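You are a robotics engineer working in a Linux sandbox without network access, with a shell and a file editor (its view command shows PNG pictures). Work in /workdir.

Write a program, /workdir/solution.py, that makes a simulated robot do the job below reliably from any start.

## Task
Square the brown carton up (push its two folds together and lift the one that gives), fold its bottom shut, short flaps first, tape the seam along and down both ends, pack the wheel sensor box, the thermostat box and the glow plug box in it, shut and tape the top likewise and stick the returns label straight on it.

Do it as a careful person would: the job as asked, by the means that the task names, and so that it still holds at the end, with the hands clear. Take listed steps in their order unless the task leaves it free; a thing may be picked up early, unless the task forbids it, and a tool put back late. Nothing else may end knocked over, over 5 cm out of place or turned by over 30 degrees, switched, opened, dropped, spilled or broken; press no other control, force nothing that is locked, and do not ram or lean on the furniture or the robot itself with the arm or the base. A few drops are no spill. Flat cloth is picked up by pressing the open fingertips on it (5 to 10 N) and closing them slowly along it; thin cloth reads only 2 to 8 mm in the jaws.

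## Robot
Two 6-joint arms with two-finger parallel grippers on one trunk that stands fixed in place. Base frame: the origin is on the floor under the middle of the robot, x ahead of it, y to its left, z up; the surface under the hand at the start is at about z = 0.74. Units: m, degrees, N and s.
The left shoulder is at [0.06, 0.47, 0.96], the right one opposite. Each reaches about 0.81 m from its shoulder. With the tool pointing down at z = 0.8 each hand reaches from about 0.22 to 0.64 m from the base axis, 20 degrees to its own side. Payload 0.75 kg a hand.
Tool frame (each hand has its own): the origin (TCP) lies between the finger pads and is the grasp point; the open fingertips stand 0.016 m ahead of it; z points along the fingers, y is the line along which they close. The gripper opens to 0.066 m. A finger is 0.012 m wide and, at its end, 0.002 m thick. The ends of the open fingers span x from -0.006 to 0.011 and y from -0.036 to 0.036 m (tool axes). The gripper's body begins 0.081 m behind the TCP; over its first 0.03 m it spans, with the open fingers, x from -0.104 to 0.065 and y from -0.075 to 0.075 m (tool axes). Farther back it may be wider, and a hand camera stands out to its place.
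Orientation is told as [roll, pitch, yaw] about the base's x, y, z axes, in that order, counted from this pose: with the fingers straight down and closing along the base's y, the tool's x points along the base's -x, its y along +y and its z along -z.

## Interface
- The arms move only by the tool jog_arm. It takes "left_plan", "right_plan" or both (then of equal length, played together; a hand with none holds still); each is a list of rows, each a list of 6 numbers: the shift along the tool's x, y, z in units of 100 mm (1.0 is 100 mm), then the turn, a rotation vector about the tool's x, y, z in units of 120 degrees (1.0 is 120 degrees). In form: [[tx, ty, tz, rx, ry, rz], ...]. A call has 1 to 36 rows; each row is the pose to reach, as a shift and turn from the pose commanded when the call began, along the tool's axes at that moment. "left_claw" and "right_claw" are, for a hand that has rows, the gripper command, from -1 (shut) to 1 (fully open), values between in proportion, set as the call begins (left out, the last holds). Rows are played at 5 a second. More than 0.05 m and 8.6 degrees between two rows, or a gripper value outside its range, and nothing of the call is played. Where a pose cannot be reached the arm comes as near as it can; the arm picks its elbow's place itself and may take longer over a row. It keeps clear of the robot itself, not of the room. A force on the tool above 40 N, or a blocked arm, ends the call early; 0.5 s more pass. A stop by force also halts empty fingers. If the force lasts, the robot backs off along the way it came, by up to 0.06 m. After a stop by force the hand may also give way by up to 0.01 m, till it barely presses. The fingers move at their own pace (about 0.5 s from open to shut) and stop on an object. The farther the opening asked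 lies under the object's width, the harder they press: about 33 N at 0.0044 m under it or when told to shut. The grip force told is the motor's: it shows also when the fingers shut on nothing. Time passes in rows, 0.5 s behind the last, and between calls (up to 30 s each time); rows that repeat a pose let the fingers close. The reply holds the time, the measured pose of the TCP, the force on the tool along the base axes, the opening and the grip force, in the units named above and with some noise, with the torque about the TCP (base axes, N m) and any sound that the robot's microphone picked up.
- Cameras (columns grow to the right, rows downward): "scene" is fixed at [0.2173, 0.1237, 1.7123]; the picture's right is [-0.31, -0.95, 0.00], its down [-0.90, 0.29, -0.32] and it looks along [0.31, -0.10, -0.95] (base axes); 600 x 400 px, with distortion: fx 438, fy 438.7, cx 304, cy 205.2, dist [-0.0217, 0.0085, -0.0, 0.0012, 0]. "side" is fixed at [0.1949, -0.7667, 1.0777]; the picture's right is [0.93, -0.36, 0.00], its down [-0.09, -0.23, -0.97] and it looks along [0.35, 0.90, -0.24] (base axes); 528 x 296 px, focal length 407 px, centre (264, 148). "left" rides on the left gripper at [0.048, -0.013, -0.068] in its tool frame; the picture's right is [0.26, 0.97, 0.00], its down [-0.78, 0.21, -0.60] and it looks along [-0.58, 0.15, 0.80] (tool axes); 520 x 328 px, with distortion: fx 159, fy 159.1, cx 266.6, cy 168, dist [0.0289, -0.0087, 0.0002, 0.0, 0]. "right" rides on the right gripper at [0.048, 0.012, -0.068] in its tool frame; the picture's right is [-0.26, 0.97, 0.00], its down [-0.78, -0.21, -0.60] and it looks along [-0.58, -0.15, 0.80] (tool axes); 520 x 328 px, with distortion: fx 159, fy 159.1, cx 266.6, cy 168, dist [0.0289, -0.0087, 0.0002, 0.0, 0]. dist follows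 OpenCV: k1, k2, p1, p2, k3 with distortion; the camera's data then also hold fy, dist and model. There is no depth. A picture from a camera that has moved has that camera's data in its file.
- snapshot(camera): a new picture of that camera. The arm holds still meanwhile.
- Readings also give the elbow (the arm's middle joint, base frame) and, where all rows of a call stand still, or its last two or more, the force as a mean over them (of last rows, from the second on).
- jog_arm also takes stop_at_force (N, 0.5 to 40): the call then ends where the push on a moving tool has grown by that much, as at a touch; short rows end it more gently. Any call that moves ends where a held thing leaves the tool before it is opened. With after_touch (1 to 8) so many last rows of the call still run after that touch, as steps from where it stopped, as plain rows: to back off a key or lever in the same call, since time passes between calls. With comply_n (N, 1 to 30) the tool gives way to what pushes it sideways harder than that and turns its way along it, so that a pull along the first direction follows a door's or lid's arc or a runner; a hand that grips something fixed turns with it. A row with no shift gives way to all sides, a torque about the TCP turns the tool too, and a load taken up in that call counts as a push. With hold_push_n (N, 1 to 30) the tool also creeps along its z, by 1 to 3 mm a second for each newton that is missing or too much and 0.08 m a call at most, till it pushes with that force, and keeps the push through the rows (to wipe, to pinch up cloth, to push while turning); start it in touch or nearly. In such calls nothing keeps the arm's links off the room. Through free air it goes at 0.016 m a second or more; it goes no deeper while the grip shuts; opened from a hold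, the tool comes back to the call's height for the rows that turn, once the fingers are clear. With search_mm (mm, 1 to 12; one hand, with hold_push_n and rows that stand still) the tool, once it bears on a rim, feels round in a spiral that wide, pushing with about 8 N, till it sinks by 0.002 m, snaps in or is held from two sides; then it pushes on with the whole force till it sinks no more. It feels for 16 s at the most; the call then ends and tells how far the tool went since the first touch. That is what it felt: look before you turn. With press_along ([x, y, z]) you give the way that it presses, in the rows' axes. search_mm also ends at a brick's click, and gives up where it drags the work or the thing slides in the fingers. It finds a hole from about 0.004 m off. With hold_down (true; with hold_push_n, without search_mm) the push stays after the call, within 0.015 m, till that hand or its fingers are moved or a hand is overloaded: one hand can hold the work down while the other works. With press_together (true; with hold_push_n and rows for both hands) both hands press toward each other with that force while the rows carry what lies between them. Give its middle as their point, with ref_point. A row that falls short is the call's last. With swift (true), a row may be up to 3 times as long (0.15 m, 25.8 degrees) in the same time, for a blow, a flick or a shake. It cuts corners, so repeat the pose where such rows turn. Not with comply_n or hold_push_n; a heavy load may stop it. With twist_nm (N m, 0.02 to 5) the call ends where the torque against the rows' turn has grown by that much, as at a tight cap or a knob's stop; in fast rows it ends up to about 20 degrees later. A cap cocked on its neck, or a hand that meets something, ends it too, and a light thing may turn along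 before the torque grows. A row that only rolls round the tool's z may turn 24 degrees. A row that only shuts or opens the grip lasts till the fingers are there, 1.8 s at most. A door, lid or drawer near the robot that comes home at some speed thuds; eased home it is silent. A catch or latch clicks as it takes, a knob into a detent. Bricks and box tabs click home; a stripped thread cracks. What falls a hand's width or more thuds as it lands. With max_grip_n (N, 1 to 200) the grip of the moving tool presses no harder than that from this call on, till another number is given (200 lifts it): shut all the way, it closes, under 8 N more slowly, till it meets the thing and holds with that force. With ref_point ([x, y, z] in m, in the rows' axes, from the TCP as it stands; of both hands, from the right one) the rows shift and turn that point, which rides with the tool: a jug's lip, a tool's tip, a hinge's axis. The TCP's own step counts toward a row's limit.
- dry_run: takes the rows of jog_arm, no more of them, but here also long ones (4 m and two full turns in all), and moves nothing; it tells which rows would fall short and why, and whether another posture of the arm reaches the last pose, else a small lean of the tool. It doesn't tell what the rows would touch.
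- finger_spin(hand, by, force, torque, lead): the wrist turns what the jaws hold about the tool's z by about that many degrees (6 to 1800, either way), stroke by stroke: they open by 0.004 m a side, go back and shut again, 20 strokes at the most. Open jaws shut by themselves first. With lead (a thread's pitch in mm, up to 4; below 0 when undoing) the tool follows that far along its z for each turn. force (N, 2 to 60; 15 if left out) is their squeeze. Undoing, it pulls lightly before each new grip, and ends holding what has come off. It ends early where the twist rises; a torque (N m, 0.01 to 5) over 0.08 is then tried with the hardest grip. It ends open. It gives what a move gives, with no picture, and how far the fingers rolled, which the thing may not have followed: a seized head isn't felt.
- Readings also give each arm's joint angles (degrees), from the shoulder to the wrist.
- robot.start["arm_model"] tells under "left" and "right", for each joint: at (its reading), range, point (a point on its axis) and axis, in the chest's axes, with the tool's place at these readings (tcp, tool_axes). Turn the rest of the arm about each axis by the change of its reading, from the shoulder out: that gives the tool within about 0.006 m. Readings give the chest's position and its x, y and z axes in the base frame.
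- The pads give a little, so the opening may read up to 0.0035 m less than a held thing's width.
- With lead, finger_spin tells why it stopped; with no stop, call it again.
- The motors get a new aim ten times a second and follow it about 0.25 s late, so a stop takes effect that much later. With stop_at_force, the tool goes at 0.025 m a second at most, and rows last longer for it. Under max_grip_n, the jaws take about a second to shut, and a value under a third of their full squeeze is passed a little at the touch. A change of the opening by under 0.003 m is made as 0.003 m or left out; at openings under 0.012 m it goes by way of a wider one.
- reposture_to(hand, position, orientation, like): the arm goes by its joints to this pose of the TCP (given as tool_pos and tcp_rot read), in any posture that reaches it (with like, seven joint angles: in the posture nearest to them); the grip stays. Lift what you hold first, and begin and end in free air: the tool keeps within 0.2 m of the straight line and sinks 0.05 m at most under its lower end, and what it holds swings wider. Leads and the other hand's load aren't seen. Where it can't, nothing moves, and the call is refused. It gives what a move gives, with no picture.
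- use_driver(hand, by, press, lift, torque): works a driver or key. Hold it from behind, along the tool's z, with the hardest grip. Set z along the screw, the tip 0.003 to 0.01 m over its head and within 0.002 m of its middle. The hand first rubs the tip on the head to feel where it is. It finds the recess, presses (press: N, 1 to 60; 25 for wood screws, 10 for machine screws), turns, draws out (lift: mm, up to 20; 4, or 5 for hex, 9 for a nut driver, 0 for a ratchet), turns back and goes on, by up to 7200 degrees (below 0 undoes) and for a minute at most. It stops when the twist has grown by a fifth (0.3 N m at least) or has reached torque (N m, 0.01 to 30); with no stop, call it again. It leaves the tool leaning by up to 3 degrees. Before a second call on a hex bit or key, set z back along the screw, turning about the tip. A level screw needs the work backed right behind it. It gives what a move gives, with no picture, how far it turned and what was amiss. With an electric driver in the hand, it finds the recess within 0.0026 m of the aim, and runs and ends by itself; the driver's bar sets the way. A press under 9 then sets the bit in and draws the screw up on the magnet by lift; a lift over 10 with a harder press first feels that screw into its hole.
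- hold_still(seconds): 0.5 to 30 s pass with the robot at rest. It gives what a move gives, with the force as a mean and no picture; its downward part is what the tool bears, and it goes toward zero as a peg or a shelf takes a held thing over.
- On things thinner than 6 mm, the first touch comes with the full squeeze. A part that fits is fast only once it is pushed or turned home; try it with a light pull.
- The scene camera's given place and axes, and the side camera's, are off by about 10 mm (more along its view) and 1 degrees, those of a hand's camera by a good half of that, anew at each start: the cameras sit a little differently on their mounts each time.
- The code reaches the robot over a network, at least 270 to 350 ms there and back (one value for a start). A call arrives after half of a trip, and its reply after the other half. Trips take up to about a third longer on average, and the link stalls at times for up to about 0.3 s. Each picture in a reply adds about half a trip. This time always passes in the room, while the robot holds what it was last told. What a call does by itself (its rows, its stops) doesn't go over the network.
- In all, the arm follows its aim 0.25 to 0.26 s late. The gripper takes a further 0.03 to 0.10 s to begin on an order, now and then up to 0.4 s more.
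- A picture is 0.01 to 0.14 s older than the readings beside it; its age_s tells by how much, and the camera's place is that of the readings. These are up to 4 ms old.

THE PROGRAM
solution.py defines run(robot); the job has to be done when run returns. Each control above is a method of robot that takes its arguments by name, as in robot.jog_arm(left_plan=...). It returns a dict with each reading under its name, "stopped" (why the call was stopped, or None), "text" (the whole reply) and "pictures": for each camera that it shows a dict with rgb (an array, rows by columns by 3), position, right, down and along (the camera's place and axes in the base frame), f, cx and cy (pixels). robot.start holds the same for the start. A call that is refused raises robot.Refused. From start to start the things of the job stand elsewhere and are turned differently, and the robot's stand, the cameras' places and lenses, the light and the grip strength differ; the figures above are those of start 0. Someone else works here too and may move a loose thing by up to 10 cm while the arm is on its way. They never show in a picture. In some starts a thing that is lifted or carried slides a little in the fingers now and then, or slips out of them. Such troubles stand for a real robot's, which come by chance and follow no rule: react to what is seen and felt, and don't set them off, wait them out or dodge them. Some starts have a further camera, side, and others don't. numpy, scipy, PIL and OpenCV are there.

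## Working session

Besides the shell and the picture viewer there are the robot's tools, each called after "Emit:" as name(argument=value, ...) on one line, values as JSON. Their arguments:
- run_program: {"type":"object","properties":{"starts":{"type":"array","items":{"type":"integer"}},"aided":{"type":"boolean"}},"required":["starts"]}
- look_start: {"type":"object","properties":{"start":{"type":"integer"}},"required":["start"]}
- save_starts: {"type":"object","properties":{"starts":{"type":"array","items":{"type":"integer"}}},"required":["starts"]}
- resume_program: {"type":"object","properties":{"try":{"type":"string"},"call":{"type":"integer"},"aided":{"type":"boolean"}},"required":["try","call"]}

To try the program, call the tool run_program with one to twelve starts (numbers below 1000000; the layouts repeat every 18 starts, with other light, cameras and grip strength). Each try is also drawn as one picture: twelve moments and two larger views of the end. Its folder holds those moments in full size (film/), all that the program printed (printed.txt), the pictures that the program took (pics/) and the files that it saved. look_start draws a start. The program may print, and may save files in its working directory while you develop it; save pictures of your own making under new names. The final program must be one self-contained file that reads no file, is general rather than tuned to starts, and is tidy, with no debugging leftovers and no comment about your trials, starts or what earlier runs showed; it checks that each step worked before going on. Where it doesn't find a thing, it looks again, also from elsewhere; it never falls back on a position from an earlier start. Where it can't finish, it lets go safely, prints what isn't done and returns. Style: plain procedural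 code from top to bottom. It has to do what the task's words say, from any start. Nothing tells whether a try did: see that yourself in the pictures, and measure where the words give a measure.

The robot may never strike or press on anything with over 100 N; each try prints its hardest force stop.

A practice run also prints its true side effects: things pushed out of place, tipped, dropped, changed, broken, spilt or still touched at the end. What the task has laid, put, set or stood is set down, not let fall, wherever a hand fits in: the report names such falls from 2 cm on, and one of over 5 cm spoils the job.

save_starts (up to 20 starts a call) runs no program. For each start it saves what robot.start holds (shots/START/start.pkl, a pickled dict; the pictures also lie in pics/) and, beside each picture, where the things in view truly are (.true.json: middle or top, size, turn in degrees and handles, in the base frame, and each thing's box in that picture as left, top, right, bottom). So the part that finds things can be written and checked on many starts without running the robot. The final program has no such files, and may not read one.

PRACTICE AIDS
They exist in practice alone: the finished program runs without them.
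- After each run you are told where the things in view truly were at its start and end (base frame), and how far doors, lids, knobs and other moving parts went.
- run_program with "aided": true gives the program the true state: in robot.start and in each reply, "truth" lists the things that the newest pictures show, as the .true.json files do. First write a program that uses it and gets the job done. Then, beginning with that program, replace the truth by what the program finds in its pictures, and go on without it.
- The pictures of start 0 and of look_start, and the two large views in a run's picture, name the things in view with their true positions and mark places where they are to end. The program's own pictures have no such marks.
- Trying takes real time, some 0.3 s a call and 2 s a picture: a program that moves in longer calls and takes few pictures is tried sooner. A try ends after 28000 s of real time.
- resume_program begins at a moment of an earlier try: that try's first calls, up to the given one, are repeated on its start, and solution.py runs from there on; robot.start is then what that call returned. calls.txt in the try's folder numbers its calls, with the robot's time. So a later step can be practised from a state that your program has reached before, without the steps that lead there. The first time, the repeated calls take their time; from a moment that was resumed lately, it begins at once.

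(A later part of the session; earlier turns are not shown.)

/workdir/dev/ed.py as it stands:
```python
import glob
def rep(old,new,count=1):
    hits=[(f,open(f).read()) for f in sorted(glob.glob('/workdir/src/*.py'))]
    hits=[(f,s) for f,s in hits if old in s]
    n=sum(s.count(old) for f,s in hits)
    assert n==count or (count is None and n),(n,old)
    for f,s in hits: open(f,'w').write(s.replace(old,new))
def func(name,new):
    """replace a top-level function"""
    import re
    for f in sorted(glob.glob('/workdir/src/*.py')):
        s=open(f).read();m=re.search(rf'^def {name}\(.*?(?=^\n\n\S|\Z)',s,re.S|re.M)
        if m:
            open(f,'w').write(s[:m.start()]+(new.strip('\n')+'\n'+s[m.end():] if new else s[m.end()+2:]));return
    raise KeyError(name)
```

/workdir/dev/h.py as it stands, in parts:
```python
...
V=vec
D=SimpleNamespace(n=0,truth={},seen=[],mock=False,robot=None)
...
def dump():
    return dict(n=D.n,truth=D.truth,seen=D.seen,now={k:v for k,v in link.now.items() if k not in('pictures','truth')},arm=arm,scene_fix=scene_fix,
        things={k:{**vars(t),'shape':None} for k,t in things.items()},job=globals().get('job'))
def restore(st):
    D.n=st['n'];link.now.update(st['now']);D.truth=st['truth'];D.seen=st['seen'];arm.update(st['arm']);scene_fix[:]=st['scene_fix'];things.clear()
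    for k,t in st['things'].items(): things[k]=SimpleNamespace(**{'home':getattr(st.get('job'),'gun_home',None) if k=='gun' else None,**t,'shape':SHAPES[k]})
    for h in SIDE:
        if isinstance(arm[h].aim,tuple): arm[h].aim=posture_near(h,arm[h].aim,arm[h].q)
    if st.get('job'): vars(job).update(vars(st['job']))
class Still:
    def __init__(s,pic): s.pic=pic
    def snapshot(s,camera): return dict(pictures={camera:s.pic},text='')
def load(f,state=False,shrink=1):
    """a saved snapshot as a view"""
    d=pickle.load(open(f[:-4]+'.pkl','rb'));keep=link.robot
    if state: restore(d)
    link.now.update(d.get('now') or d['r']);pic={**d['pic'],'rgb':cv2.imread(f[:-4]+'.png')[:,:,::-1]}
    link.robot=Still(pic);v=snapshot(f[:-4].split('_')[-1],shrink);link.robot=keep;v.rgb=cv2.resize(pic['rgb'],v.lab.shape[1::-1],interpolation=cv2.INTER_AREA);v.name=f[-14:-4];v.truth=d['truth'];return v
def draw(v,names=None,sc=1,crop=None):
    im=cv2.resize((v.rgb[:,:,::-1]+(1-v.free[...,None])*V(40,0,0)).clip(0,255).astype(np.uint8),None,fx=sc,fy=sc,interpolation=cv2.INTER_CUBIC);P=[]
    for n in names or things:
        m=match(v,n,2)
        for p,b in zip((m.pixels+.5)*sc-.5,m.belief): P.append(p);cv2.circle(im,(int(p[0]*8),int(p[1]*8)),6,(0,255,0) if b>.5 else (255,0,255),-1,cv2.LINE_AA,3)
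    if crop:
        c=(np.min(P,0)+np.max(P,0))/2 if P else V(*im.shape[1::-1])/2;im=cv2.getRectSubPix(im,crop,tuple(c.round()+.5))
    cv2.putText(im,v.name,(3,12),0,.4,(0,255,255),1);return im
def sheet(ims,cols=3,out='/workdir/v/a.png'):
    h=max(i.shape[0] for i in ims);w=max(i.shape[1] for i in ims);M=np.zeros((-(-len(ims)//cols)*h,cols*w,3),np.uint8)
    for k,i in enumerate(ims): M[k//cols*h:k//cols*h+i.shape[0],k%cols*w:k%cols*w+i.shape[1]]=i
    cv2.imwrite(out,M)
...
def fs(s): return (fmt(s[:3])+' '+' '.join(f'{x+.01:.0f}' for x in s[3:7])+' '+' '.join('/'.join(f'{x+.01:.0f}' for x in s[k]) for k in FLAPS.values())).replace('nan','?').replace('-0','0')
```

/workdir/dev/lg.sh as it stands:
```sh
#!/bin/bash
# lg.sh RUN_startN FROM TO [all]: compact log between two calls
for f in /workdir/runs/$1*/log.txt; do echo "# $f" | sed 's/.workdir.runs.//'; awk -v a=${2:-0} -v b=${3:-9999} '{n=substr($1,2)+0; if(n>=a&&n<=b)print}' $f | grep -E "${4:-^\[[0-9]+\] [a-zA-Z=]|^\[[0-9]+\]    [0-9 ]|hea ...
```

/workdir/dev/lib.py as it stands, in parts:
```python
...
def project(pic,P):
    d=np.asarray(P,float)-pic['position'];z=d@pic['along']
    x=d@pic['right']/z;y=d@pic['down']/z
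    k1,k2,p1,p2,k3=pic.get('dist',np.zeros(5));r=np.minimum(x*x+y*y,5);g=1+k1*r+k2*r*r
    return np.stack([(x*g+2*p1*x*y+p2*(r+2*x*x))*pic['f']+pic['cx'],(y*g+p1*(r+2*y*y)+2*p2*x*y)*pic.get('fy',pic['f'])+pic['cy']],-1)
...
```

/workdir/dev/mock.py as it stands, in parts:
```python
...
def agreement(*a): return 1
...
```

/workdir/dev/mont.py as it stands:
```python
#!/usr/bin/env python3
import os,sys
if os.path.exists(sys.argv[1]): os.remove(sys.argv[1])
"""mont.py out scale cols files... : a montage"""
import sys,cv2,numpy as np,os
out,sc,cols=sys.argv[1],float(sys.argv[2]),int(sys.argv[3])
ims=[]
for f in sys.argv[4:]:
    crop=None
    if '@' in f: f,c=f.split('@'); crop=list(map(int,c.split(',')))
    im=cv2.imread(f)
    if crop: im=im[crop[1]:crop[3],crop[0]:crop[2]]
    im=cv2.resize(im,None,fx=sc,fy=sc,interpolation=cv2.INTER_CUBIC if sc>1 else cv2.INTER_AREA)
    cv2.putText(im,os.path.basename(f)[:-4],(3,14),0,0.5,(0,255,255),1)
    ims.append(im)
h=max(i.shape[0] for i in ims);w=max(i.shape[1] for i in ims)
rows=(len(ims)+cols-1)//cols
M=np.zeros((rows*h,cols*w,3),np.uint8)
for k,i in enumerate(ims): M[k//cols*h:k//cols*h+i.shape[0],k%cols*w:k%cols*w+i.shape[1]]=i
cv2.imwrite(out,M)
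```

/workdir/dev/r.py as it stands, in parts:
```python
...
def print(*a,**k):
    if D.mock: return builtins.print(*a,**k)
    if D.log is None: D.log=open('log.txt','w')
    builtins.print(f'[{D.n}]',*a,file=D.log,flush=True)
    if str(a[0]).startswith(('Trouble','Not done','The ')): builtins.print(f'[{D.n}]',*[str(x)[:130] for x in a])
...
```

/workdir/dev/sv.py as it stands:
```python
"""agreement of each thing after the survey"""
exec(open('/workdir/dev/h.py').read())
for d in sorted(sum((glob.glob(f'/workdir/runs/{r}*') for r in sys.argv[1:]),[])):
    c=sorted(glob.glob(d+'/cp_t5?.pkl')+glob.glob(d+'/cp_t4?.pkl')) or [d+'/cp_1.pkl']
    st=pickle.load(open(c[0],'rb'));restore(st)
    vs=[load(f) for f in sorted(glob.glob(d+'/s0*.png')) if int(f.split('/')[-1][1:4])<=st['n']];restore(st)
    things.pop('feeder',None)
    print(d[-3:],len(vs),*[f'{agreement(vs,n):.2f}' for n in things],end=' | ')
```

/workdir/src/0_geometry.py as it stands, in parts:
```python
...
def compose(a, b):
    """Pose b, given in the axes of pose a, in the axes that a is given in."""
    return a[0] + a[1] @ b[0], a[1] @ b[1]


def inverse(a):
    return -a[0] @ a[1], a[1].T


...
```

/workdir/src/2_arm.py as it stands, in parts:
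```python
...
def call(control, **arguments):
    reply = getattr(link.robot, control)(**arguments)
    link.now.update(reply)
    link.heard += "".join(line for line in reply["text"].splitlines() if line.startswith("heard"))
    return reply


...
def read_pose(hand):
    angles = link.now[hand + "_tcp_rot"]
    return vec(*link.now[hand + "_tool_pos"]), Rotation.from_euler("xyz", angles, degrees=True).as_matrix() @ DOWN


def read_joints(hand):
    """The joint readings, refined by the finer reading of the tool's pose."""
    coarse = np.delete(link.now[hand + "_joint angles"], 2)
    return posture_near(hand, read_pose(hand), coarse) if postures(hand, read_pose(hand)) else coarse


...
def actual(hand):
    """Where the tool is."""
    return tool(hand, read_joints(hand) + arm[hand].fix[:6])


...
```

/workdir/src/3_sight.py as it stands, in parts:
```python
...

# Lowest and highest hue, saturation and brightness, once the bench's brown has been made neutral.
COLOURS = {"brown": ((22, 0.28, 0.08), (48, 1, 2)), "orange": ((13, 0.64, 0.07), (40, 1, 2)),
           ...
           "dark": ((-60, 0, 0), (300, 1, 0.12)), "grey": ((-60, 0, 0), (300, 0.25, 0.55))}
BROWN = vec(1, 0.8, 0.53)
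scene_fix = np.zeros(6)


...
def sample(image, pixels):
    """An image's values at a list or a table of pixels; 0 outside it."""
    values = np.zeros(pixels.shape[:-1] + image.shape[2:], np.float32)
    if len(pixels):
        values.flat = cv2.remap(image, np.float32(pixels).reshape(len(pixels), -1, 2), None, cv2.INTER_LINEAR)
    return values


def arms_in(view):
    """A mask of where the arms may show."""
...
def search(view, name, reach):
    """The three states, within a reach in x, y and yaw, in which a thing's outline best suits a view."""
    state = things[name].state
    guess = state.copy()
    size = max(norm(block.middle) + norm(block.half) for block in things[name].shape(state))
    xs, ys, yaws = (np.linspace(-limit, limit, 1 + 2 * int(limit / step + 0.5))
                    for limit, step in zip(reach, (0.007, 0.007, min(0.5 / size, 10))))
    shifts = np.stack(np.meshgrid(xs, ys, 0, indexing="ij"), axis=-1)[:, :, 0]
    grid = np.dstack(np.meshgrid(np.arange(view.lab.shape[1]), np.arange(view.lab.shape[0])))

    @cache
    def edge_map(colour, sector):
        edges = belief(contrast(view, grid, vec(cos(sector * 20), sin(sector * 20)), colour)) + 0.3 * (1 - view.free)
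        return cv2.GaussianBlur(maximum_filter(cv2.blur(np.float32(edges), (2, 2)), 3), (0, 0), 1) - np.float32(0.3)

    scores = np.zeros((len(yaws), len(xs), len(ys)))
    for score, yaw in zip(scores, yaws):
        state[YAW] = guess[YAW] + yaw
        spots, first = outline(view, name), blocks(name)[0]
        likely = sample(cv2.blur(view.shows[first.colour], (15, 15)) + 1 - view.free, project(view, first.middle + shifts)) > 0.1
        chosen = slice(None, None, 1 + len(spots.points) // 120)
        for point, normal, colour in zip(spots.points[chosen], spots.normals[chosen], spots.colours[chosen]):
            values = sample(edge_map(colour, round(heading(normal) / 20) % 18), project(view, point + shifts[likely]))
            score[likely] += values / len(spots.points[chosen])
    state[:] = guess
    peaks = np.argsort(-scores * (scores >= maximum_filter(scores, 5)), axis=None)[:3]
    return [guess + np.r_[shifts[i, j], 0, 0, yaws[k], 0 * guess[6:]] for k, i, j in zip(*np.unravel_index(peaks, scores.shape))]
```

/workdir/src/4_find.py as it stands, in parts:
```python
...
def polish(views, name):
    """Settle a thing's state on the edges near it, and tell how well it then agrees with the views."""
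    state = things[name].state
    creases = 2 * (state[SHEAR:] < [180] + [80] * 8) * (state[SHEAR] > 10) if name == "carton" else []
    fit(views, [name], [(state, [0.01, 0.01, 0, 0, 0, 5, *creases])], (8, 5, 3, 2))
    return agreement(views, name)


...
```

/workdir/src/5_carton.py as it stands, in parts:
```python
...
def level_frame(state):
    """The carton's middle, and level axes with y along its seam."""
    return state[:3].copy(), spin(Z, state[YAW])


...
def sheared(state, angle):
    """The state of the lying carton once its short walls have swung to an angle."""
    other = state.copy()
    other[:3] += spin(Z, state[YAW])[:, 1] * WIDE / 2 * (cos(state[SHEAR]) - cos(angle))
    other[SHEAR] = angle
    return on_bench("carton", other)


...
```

```bash
cd /workdir && cat > /tmp/e.py <<'EOF'
import sys;sys.path.insert(0,'/workdir/dev')
from ed import *
rep("""BROWN = vec(1, 0.8, 0.53)
scene_fix = np.zeros(6)
""","""BROWN = vec(1.25, 1, 0.66)
scene_fix = np.zeros(6)
tints = {camera: [BROWN] for camera in ("scene", *SIDE)}
""")
rep("# Lowest and highest hue, saturation and brightness, once the bench's brown has been made neutral.","# Lowest and highest hue, saturation and brightness, once a camera's colour cast is taken out.")
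func("snapshot",'''
def without_cast(view, rgb):
    """A picture with its colours scaled so that what the camera has seen of the bench has the usual brown."""
    spots = np.array(list(product(np.linspace(0.33, 0.62, 10), np.linspace(-0.5, 0.5, 33), [BENCH])))
    colours = sample(rgb * (1 - arms_in(view))[..., None], project(view, spots))
    tints[view.camera] += [colour / colour[1] for colour in colours if colour[1] > 0.15]
    return rgb * np.float32(BROWN / np.median(tints[view.camera], axis=0))


def snapshot(camera, shrink=1):
    """A new picture with all that is needed to measure in it. Shrinking sharpens what is too near to be in focus."""
    picture = call("snapshot", camera=camera)["pictures"][camera]
    mount = vec(*picture["position"]), np.c_[picture["right"], picture["down"], picture["along"]]
    view = SimpleNamespace(
        camera=camera, mount=compose(inverse(read_pose(camera)), mount) if camera in SIDE else mount,
        focal=vec(picture["f"], picture.get("fy", picture["f"])) / shrink,
        centre=(vec(picture["cx"], picture["cy"]) + 0.5) / shrink - 0.5,
        lens=picture.get("dist", [0] * 4)[:4], joints={hand: read_joints(hand) for hand in SIDE})
    rgb = cv2.resize(np.float32(picture["rgb"]) / 255, None, fx=1 / shrink, fy=1 / shrink, interpolation=cv2.INTER_AREA)
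    rgb = without_cast(view, cv2.GaussianBlur(rgb, (0, 0), 0.6))
    hsv = cv2.cvtColor(rgb, cv2.COLOR_RGB2HSV)
    hsv[..., 0] = (hsv[..., 0] + 60) % 360 - 60
    view.lab = cv2.cvtColor(rgb.clip(0, 1), cv2.COLOR_RGB2LAB) * np.float32([1, 1.5, 1.5])
    view.shows = {name: np.float32(cv2.inRange(hsv, *limits) > 0) for name, limits in COLOURS.items()}
    for lettered in ("teal", "purple"):
        solid = cv2.morphologyEx(view.shows[lettered], cv2.MORPH_OPEN, np.ones((3, 3)))
        view.shows[lettered] = np.maximum(view.shows[lettered], cv2.morphologyEx(solid, cv2.MORPH_CLOSE, np.ones((13, 13))))
    arms = arms_in(view) * np.maximum(view.shows["dark"], view.shows["grey"])
    view.free = 1 - cv2.dilate(cv2.erode(arms, np.ones((3, 3))), np.ones((1 + 8 // shrink,) * 2), borderValue=1)
    return view
''')
s=open('/workdir/dev/h.py').read()
s=s.replace("return dict(n=D.n,","return dict(tints={c:(np.median(t,0),len(t)) for c,t in tints.items()},n=D.n,")
s=s.replace("    if st.get('job'): vars(job)","    for c in tints:\n        m,n=st.get('tints',{}).get(c,(BROWN,1));tints[c]=[m]*min(n,2000)\n    if st.get('job'): vars(job)")
open('/workdir/dev/h.py','w').write(s)
EOF
python3 /tmp/e.py; python3 dev/sv.py 099; echo; dev/lg.sh 099_start261 52 95 . | grep -v "approach\|slide_flat" | cut -c1-150;  dev/lg.sh 099_start268 74 168 | cut -c1-150
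```

```text
# 099_start261/log.txt
[52] carton s 0.91 (483,-20,747) 0 90 0 2 |
[59] carton slr 0.87 (483,-19,747) 0 90 0 2 | true (480,-20,747) 0 90 0 2
[61] carton s 0.88 (483,30,747) 0 90 1 2 | true (480,30,747) 0 90 1 2
[61] glow plug s 0.84 (608,275,754) -32 | true-est (-4,-1,0) yaw -1 tilt 0
[68] carton slr 0.87 (483,31,747) 0 90 1 2 | true (480,30,747) 0 90 1 2
[69] . square_up:110>pin_lower_layer:94 lF=(-2,6,4) o=0.0
[70] . square_up:110>pin_lower_layer:95 lF=(-14,18,20) o=0.0
[71] . square_up:110>pin_lower_layer:97 lF=(3,-6,-6) o=0.0
[72] . square_up:110>pin_lower_layer:98 lF=(1,-2,2) o=0.0
[73] . square_up:110>pin_lower_layer:100 lF=(-7,12,23) o=0.0
[74] . square_up:112 rF=(2,2,3) o=0.0
[75] . square_up:114 rF=(-14,-18,7) o=0.0
[76] . square_up:115
[77] . square_up:116 rF=(7,5,-3) o=0.0
[78] . square_up:119 lF=(2,-6,-6) o=0.0
[79] . square_up:121
[82] carton slr FAIL (482,116,829) 0 90 1 90 | true (459,106,857) 5 100 2 85 0/2/1/0 ?/0/-1/1
[82] carton lsr FAIL (482,116,829) 0 90 1 90 | true (459,106,857) 5 100 2 85 0/2/1/0 ?/0/-1/1
[82] carton rsl FAIL (482,116,829) 0 90 1 90 | true (459,106,857) 5 100 2 85 0/2/1/0 ?/0/-1/1
[82] raised at square_up:122>look:59
[82] == cp t82 t=219
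[86] state (482,116,829) 0 90 1 90 | true (459,102,857) 5 100 2 83 0/2/1/1 ?/0/-1/1
[86] Trouble while squaring the carton: the carton is not seen where it should be.
[87] . back_off:42
[88] . back_off:49>withdraw:347 lF=(-0,1,-4) o=0.0
[89] carton s 0.85 (459,113,828) 0 90 -7 83 0/2/0/1 0/1/0/0 | true (456,117,828) 0 90 -7 80 0/1/1/1 ?/0/-1/1
[89] glow plug s 0.75 (613,289,754) -24 | true-est (-4,-2,0) yaw -0 tilt 0
[89] NO POSTURE left -0.0044462742398944655
[89] 2 (297,114,761) (67,32,131,-134,34,-107) trunk -0.004
[89] == cp t89 t=241
[93] state (459,113,828) 0 90 -7 83 0/2/0/1 0/1/0/0 | true (456,117,828) 0 90 -7 80 0/1/1/1 ?/0/-1/1
[93] Trouble while squaring the carton: the left hand has no room or reach for its work.
[94] . back_off:42
[95] carton s 0.86 (459,114,828) 0 90 -7 82 0/3/0/1 1/1/0/0 | true (456,117,828) 0 90 -7 80 0/1/1/1 ?/0/-1/1
[95] NO POSTURE left -0.0042597982142756965
[95] 2 (297,115,761) (67,32,131,-134,34,-107) trunk -0.004
[95] == cp t95 t=253
# 099_start268/log.txt
[82] carton slr FAIL (482,115,829) 0 90 0 90 | true (456,106,859) 6 100 0 84 1/1/-1/1 ?/0/-1/2
[82] carton lsr FAIL (482,115,829) 0 90 0 90 | true (456,106,859) 6 100 0 84 1/1/-1/1 ?/0/-1/2
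[82] carton rsl FAIL (482,115,829) 0 90 0 90 | true (456,106,859) 6 100 0 84 1/1/-1/1 ?/0/-1/2
[82] raised at square_up:122>look:59
[82] == cp t82 t=224
[86] state (482,115,829) 0 90 0 90 | true (456,107,859) 6 100 0 84 1/1/-1/1 ?/0/-1/2
[86] Trouble while squaring the carton: the carton is not seen where it should be.
[88] carton s 0.75 (482,97,828) 0 90 1 84 0/-1/0/0 0/1/0/0 | true (456,107,859) 6 100 0 84 1/1/-1/1 ?/0/-1/2
[88] wheel sensor s 0.76 (377,288,758) 7 | true-est (-9,0,0) yaw -0 tilt 0
[88] thermostat s 0.79 (446,349,760) 5 | true-est (-10,1,0) yaw 0 tilt 0
[88] glow plug s 0.81 (601,289,754) -1 | true-est (-10,2,0) yaw 1 tilt 0
[93] carton slr 0.64 (485,92,828) 0 90 1 84 -2/-2/0/0 0/1/1/0 | true (465,98,850) 4 97 1 83 1/1/-1/1 1/0/-1/2
[107] carton slr 0.72 (474,111,829) 0 90 2 95 -1/-4/2/0 1/2/1/-1 | true (466,116,829) 0 90 2 93 1/-9/-1/0 ?/0/0/1
[107] == cp 2 t=307
[108] carton s 0.89 (474,112,828) 0 90 2 94 -1/-5/2/0 2/1/1/-2 | true (466,116,829) 0 90 2 93 1/-9/-1/0 ?/0/0/1
[116] carton slr 0.73 (474,113,828) 0 90 2 93 1/-8/2/-1 2/1/1/-2 | true (466,116,829) 0 90 2 93 1/-9/-1/0 1/0/0/1
[125] carton lsr 0.63 (413,-2,877) 0 180 -2 90 0/-7/0/-1 2/1/-1/-2 | true (405,-3,876) 0 180 1 89 -1/-7/-1/0 1/0/?/1
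[132] carton slr 0.63 (410,-4,877) 0 180 -1 90 0/-6/0/-1 1/0/0/-1 | true (405,-3,876) 0 180 1 89 -1/-7/-1/0 1/0/1/?
[141] carton slr FAIL (435,-50,877) 0 180 37 90 0/-6/0/-1 1/0/0/-1 | true (431,-49,876) 0 180 39 88 -1/-7/-1/0 1/0/?/1
[141] carton lsr FAIL (435,-50,877) 0 180 37 90 0/-6/0/-1 1/0/0/-1 | true (431,-49,876) 0 180 39 88 -1/-7/-1/0 1/0/?/1
[141] carton rsl FAIL (435,-50,877) 0 180 37 90 0/-6/0/-1 1/0/0/-1 | true (431,-49,876) 0 180 39 88 -1/-7/-1/0 1/0/?/1
[141] raised at stand_bottom_up:10>stand_up:182>to_work:214>carry:172>look:59
[141] == cp t141 t=398
[145] state (435,-50,877) 0 180 37 90 0/-6/0/-1 1/0/0/-1 | true (431,-49,876) 0 180 39 88 -1/-7/-1/0 1/0/?/1
[145] Trouble while standing it bottom up: the carton is not seen where it should be.
[147] carton s 0.57 (437,-52,877) 0 180 38 90 0/-7/1/-1 1/0/0/0 | true (431,-49,876) 0 180 39 88 -1/-7/-1/0 1/0/?/1
[147] == cp 3 t=410
[148] carton s 0.57 (436,-51,877) 0 180 38 89 0/-7/1/-1 1/0/0/0 | true (431,-49,876) 0 180 39 88 -1/-7/-1/0 1/0/?/1
[155] carton slr 0.66 (437,-51,877) 0 180 39 89 -1/-8/1/-1 2/1/1/0 | true (431,-49,876) 0 180 39 88 -1/-7/-1/0 1/0/1/?
[161] carton slr 0.64 (451,-78,877) 0 180 46 90 93/93/0/-2 2/0/1/0 | true (446,-75,876) 0 180 46 90 58/88/-1/-1 1/0/1/?
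[161] scan (451,-78,877) 0 180 46 90 58/90/0/-2 2/0/1/0 | true (446,-75,876) 0 180 46 90 58/88/-1/-1 1/0/1/?
[161] raised at fold_short_flaps:44
[161] == cp t161 t=455
[165] state (451,-78,877) 0 180 46 90 58/90/0/-2 2/0/1/0 | true (446,-75,876) 0 180 46 90 58/88/-1/-1 1/0/1/?
[165] Trouble while folding the bottom's short flaps: a short flap springs up again.
[167] carton s 0.79 (451,-78,877) 0 180 45 90 57/90/0/-2 2/0/1/0 | true (446,-75,876) 0 180 46 90 58/88/-1/-1 1/0/1/?Traceback (most recent call last):
  File "/workdir/dev/sv.py", line 6, in <module>
    vs=[load(f) for f in sorted(glob.glob(d+'/s0*.png')) if int(f.split('/')[-1][1:4])<=st['n']];restore(st)
        ~~~~^^^
  File "<string>", line 27, in load
  File "/workdir/src/3_sight.py", line 33, in snapshot
    rgb = without_cast(view, cv2.GaussianBlur(rgb, (0, 0), 0.6))
  File "/workdir/src/3_sight.py", line 18, in without_cast
    colours = sample(rgb * (1 - arms_in(view))[..., None], project(view, spots))
                                ~~~~~~~^^^^^^
  File "/workdir/src/3_sight.py", line 75, in arms_in
    rows, columns = view.lab.shape[:2]
                    ^^^^^^^^
AttributeError: 'types.SimpleNamespace' object has no attribute 'lab'
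```

```bash
cd /workdir && cat > /tmp/e.py <<'EOF'
import sys;sys.path.insert(0,'/workdir/dev')
from ed import *
rep("    rows, columns = view.lab.shape[:2]\n","    rows, columns = view.shape\n")
rep("""    mount = vec(*picture["position"])""","""    rgb = cv2.resize(np.float32(picture["rgb"]) / 255, None, fx=1 / shrink, fy=1 / shrink, interpolation=cv2.INTER_AREA)
    mount = vec(*picture["position"])""")
rep("""for hand in SIDE})
    rgb = cv2.resize(np.float32(picture["rgb"]) / 255, None, fx=1 / shrink, fy=1 / shrink, interpolation=cv2.INTER_AREA)
""","""for hand in SIDE}, shape=rgb.shape[:2])
""")
rep("np.meshgrid(np.arange(view.lab.shape[1]), np.arange(view.lab.shape[0]))","np.meshgrid(np.arange(view.shape[1]), np.arange(view.shape[0]))")
EOF
python3 /tmp/e.py; python3 dev/sv.py 099; python3 dev/mont.py v/a.png 0.8 3 runs/099_start261/s08[3-6]_*.png runs/099_start268/s08[46]_*.png
```

```text
209 19 0.89 0.77 0.83 0.92 0.86 0.82 0.83 | 254 19 0.90 0.84 0.80 0.93 0.88 0.89 0.91 | 255 19 0.91 0.79 0.80 0.92 0.93 0.89 0.85 | 256 19 0.89 0.80 0.79 0.95 0.86 0.91 0.91 | 258 19 0.90 0.82 0.83 0.95 0.81 0.92 0.83 | 261 19 0.89 0.77 0.76 0.91 0.87 0.91 0.87 | 263 19 0.90 0.77 0.82 0.93 0.79 0.81 0.80 | 264 19 0.90 0.81 0.83 0.94 0.89 0.90 0.89 | 265 19 0.89 0.81 0.76 0.91 0.85 0.88 0.84 | 266 19 0.90 0.83 0.82 0.89 0.88 0.90 0.90 | 267 19 0.88 0.80 0.80 0.65 0.87 0.80 0.83 | 268 19 0.88 0.74 0.82 0.91 0.81 0.88 0.88 | 
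```

View /workdir/v/a.png

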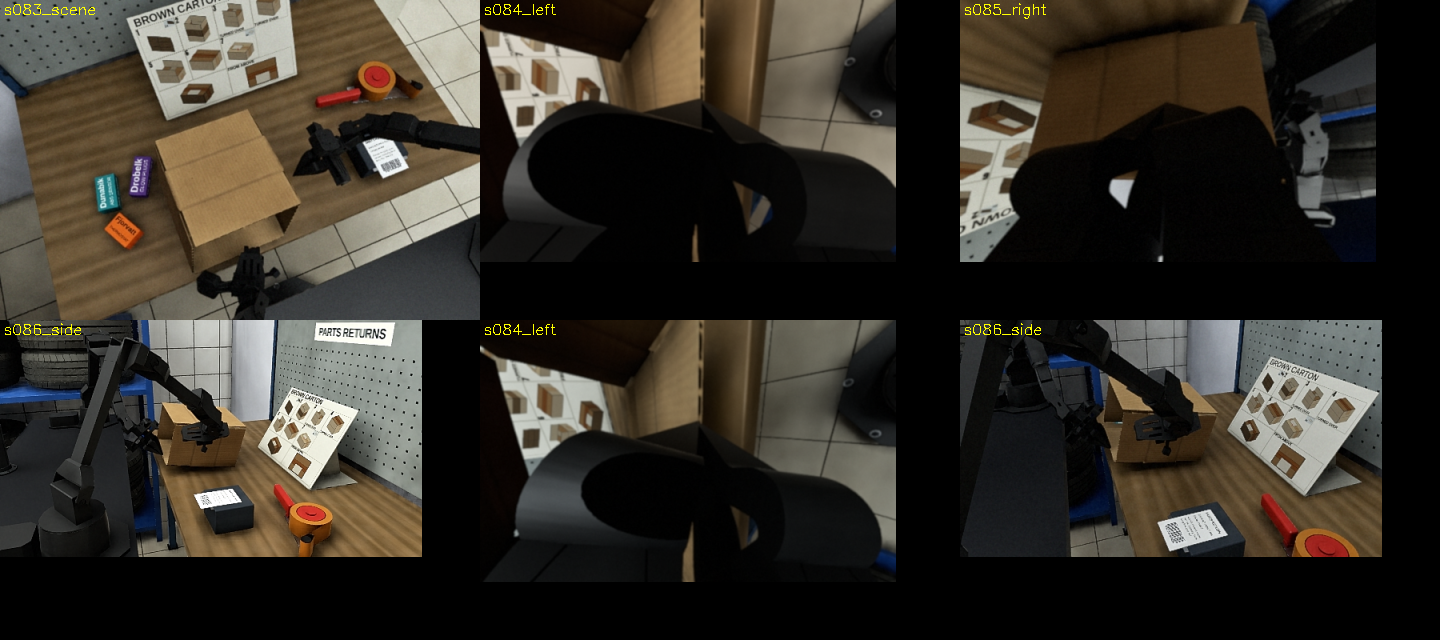

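```bash
cd /workdir && cat > dev/pin.py <<'EOF'
"""left fingertip (inward, height) and force at each stage of squaring"""
exec(open('/workdir/dev/h.py').read())
import re
for d in sorted(sum((glob.glob(f'/workdir/runs/{r}*/calls.pkl') for r in sys.argv[1:]),[])):
    f=open(d,'rb');L=[]
    while f.peek(1):
        n,name,st,k,r=pickle.load(f)
        if 'pin_lower' in st and not L:
            s=pickle.load(open(glob.glob(d[:-9]+f's{n-1:03d}_*.pkl')[0],'rb'));restore(s);S=things['carton'].state.copy();m,a=level_frame(sheared(S,90));L=[d.split('/')[-2][-3:],f"g{r['left_finger_force']:.0f}"];k0=n
        if L:
            link.now.update(r);p,R=actual('left');t=(p+R@V(0,.002,.016)-m)@a
            if n-k0 in(1,4,7,8): L.append(f"[{(t[0]+LONG_HINGE+FLAP)*1e3:.0f},{(t[2]+m[2]-BENCH)*1e3:.1f} F{r['left_contact_force'][2]:.0f} o{r['left_opening']*1e3:.1f}]")
            if n-k0==9: break
    print(*L)
EOF
python3 dev/pin.py 098 099 | sed 's/ o0.0//g'
```

```text
235 g23 [-14,-1.2 F23] [12,1.8 F22] [15,1.7 F18] [15,1.7 F19]
237 g20 [-15,-1.2 F13] [9,1.6 F15] [11,1.6 F12] [11,1.6 F13]
239 g25 [-14,-1.8 F17] [11,1.4 F22] [13,1.4 F20] [13,1.4 F19]
240 g26 [-13,-0.9 F16] [12,2.2 F19] [15,2.2 F17] [15,2.2 F17]
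241 g24 [-14,-0.1 F19] [9,2.9 F16] [10,3.0 F13] [10,3.0 F15]
242 g18 [-13,-0.7 F17] [12,2.2 F19] [14,2.4 F16] [14,2.5 F17]
244 g22 [-14,-1.1 F20] [12,1.9 F20] [16,2.0 F17] [16,1.9 F18]
245 g18 [-13,-0.4 F14] [11,2.2 F19] [13,2.4 F16] [13,2.4 F16]
248 g25 [-13,-0.5 F10] [10,2.1 F22] [12,2.1 F19] [12,2.1 F19]
251 g24 [-14,-1.0 F15] [9,2.0 F17] [11,2.2 F14] [11,2.2 F14]
209 g23 [-13,-0.7 F16] [12,1.9 F21] [15,1.9 F19] [15,1.9 F18]
254 g22 [-14,-1.6 F18] [12,1.5 F21] [15,1.5 F17] [15,1.5 F17]
255 g20 [-14,-0.9 F10] [10,2.0 F15] [11,2.0 F12] [11,2.0 F13]
256 g25 [-13,-0.9 F17] [10,2.1 F19] [12,2.0 F16] [12,2.0 F15]
258 g26 [-13,-1.3 F18] [12,1.9 F18] [15,2.0 F17] [15,1.9 F17]
261 g18 [-15,-1.2 F20] [12,1.1 F23] [14,1.2 F20] [14,1.3 F21]

264 g16 [-13,-1.0 F10] [11,1.6 F20] [14,1.6 F17] [14,1.7 F17]
265 g26 [-14,0.2 F20] [9,3.2 F21] [12,3.1 F18] [12,3.1 F17]
266 g23 [-13,-0.7 F17] [12,1.9 F22] [14,2.0 F18] [14,2.0 F18]
267 g22 [-14,0.7 F22] [8,3.5 F19] [10,3.8 F16] [10,3.8 F16]
268 g19 [-13,-0.2 F17] [12,2.7 F19] [14,2.2 F17] [14,2.2 F17]
```

```bash
cd /workdir && cat > /tmp/a.py <<'EOF'
exec(open('/workdir/dev/h.py').read())
d='/workdir/runs/099_start268/'
restore(pickle.load(open(d+'cp_t141.pkl','rb')))
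for f in sorted(glob.glob(d+'s0[0-4]*.png')): load(f)
vs=[load(f) for f in sorted(glob.glob(d+'s139*.png')+glob.glob(d+'s14[01]*.png'))]
print(polish(vs,'carton'),fs(things['carton'].state),[round(agreement([v],'carton'),2) for v in vs])
sheet([draw(vs[0],['carton'],2,(520,400))]+[draw(v,['carton']) for v in vs[1:]],3)
EOF
python3 /tmp/a.py
```

```text
0.5315433670815166 (436,-50,877) 0 180 38 88 0/-7/1/-1 2/-1/0/0 [np.float64(0.54), np.float64(0.39), np.float64(0.58)]
```

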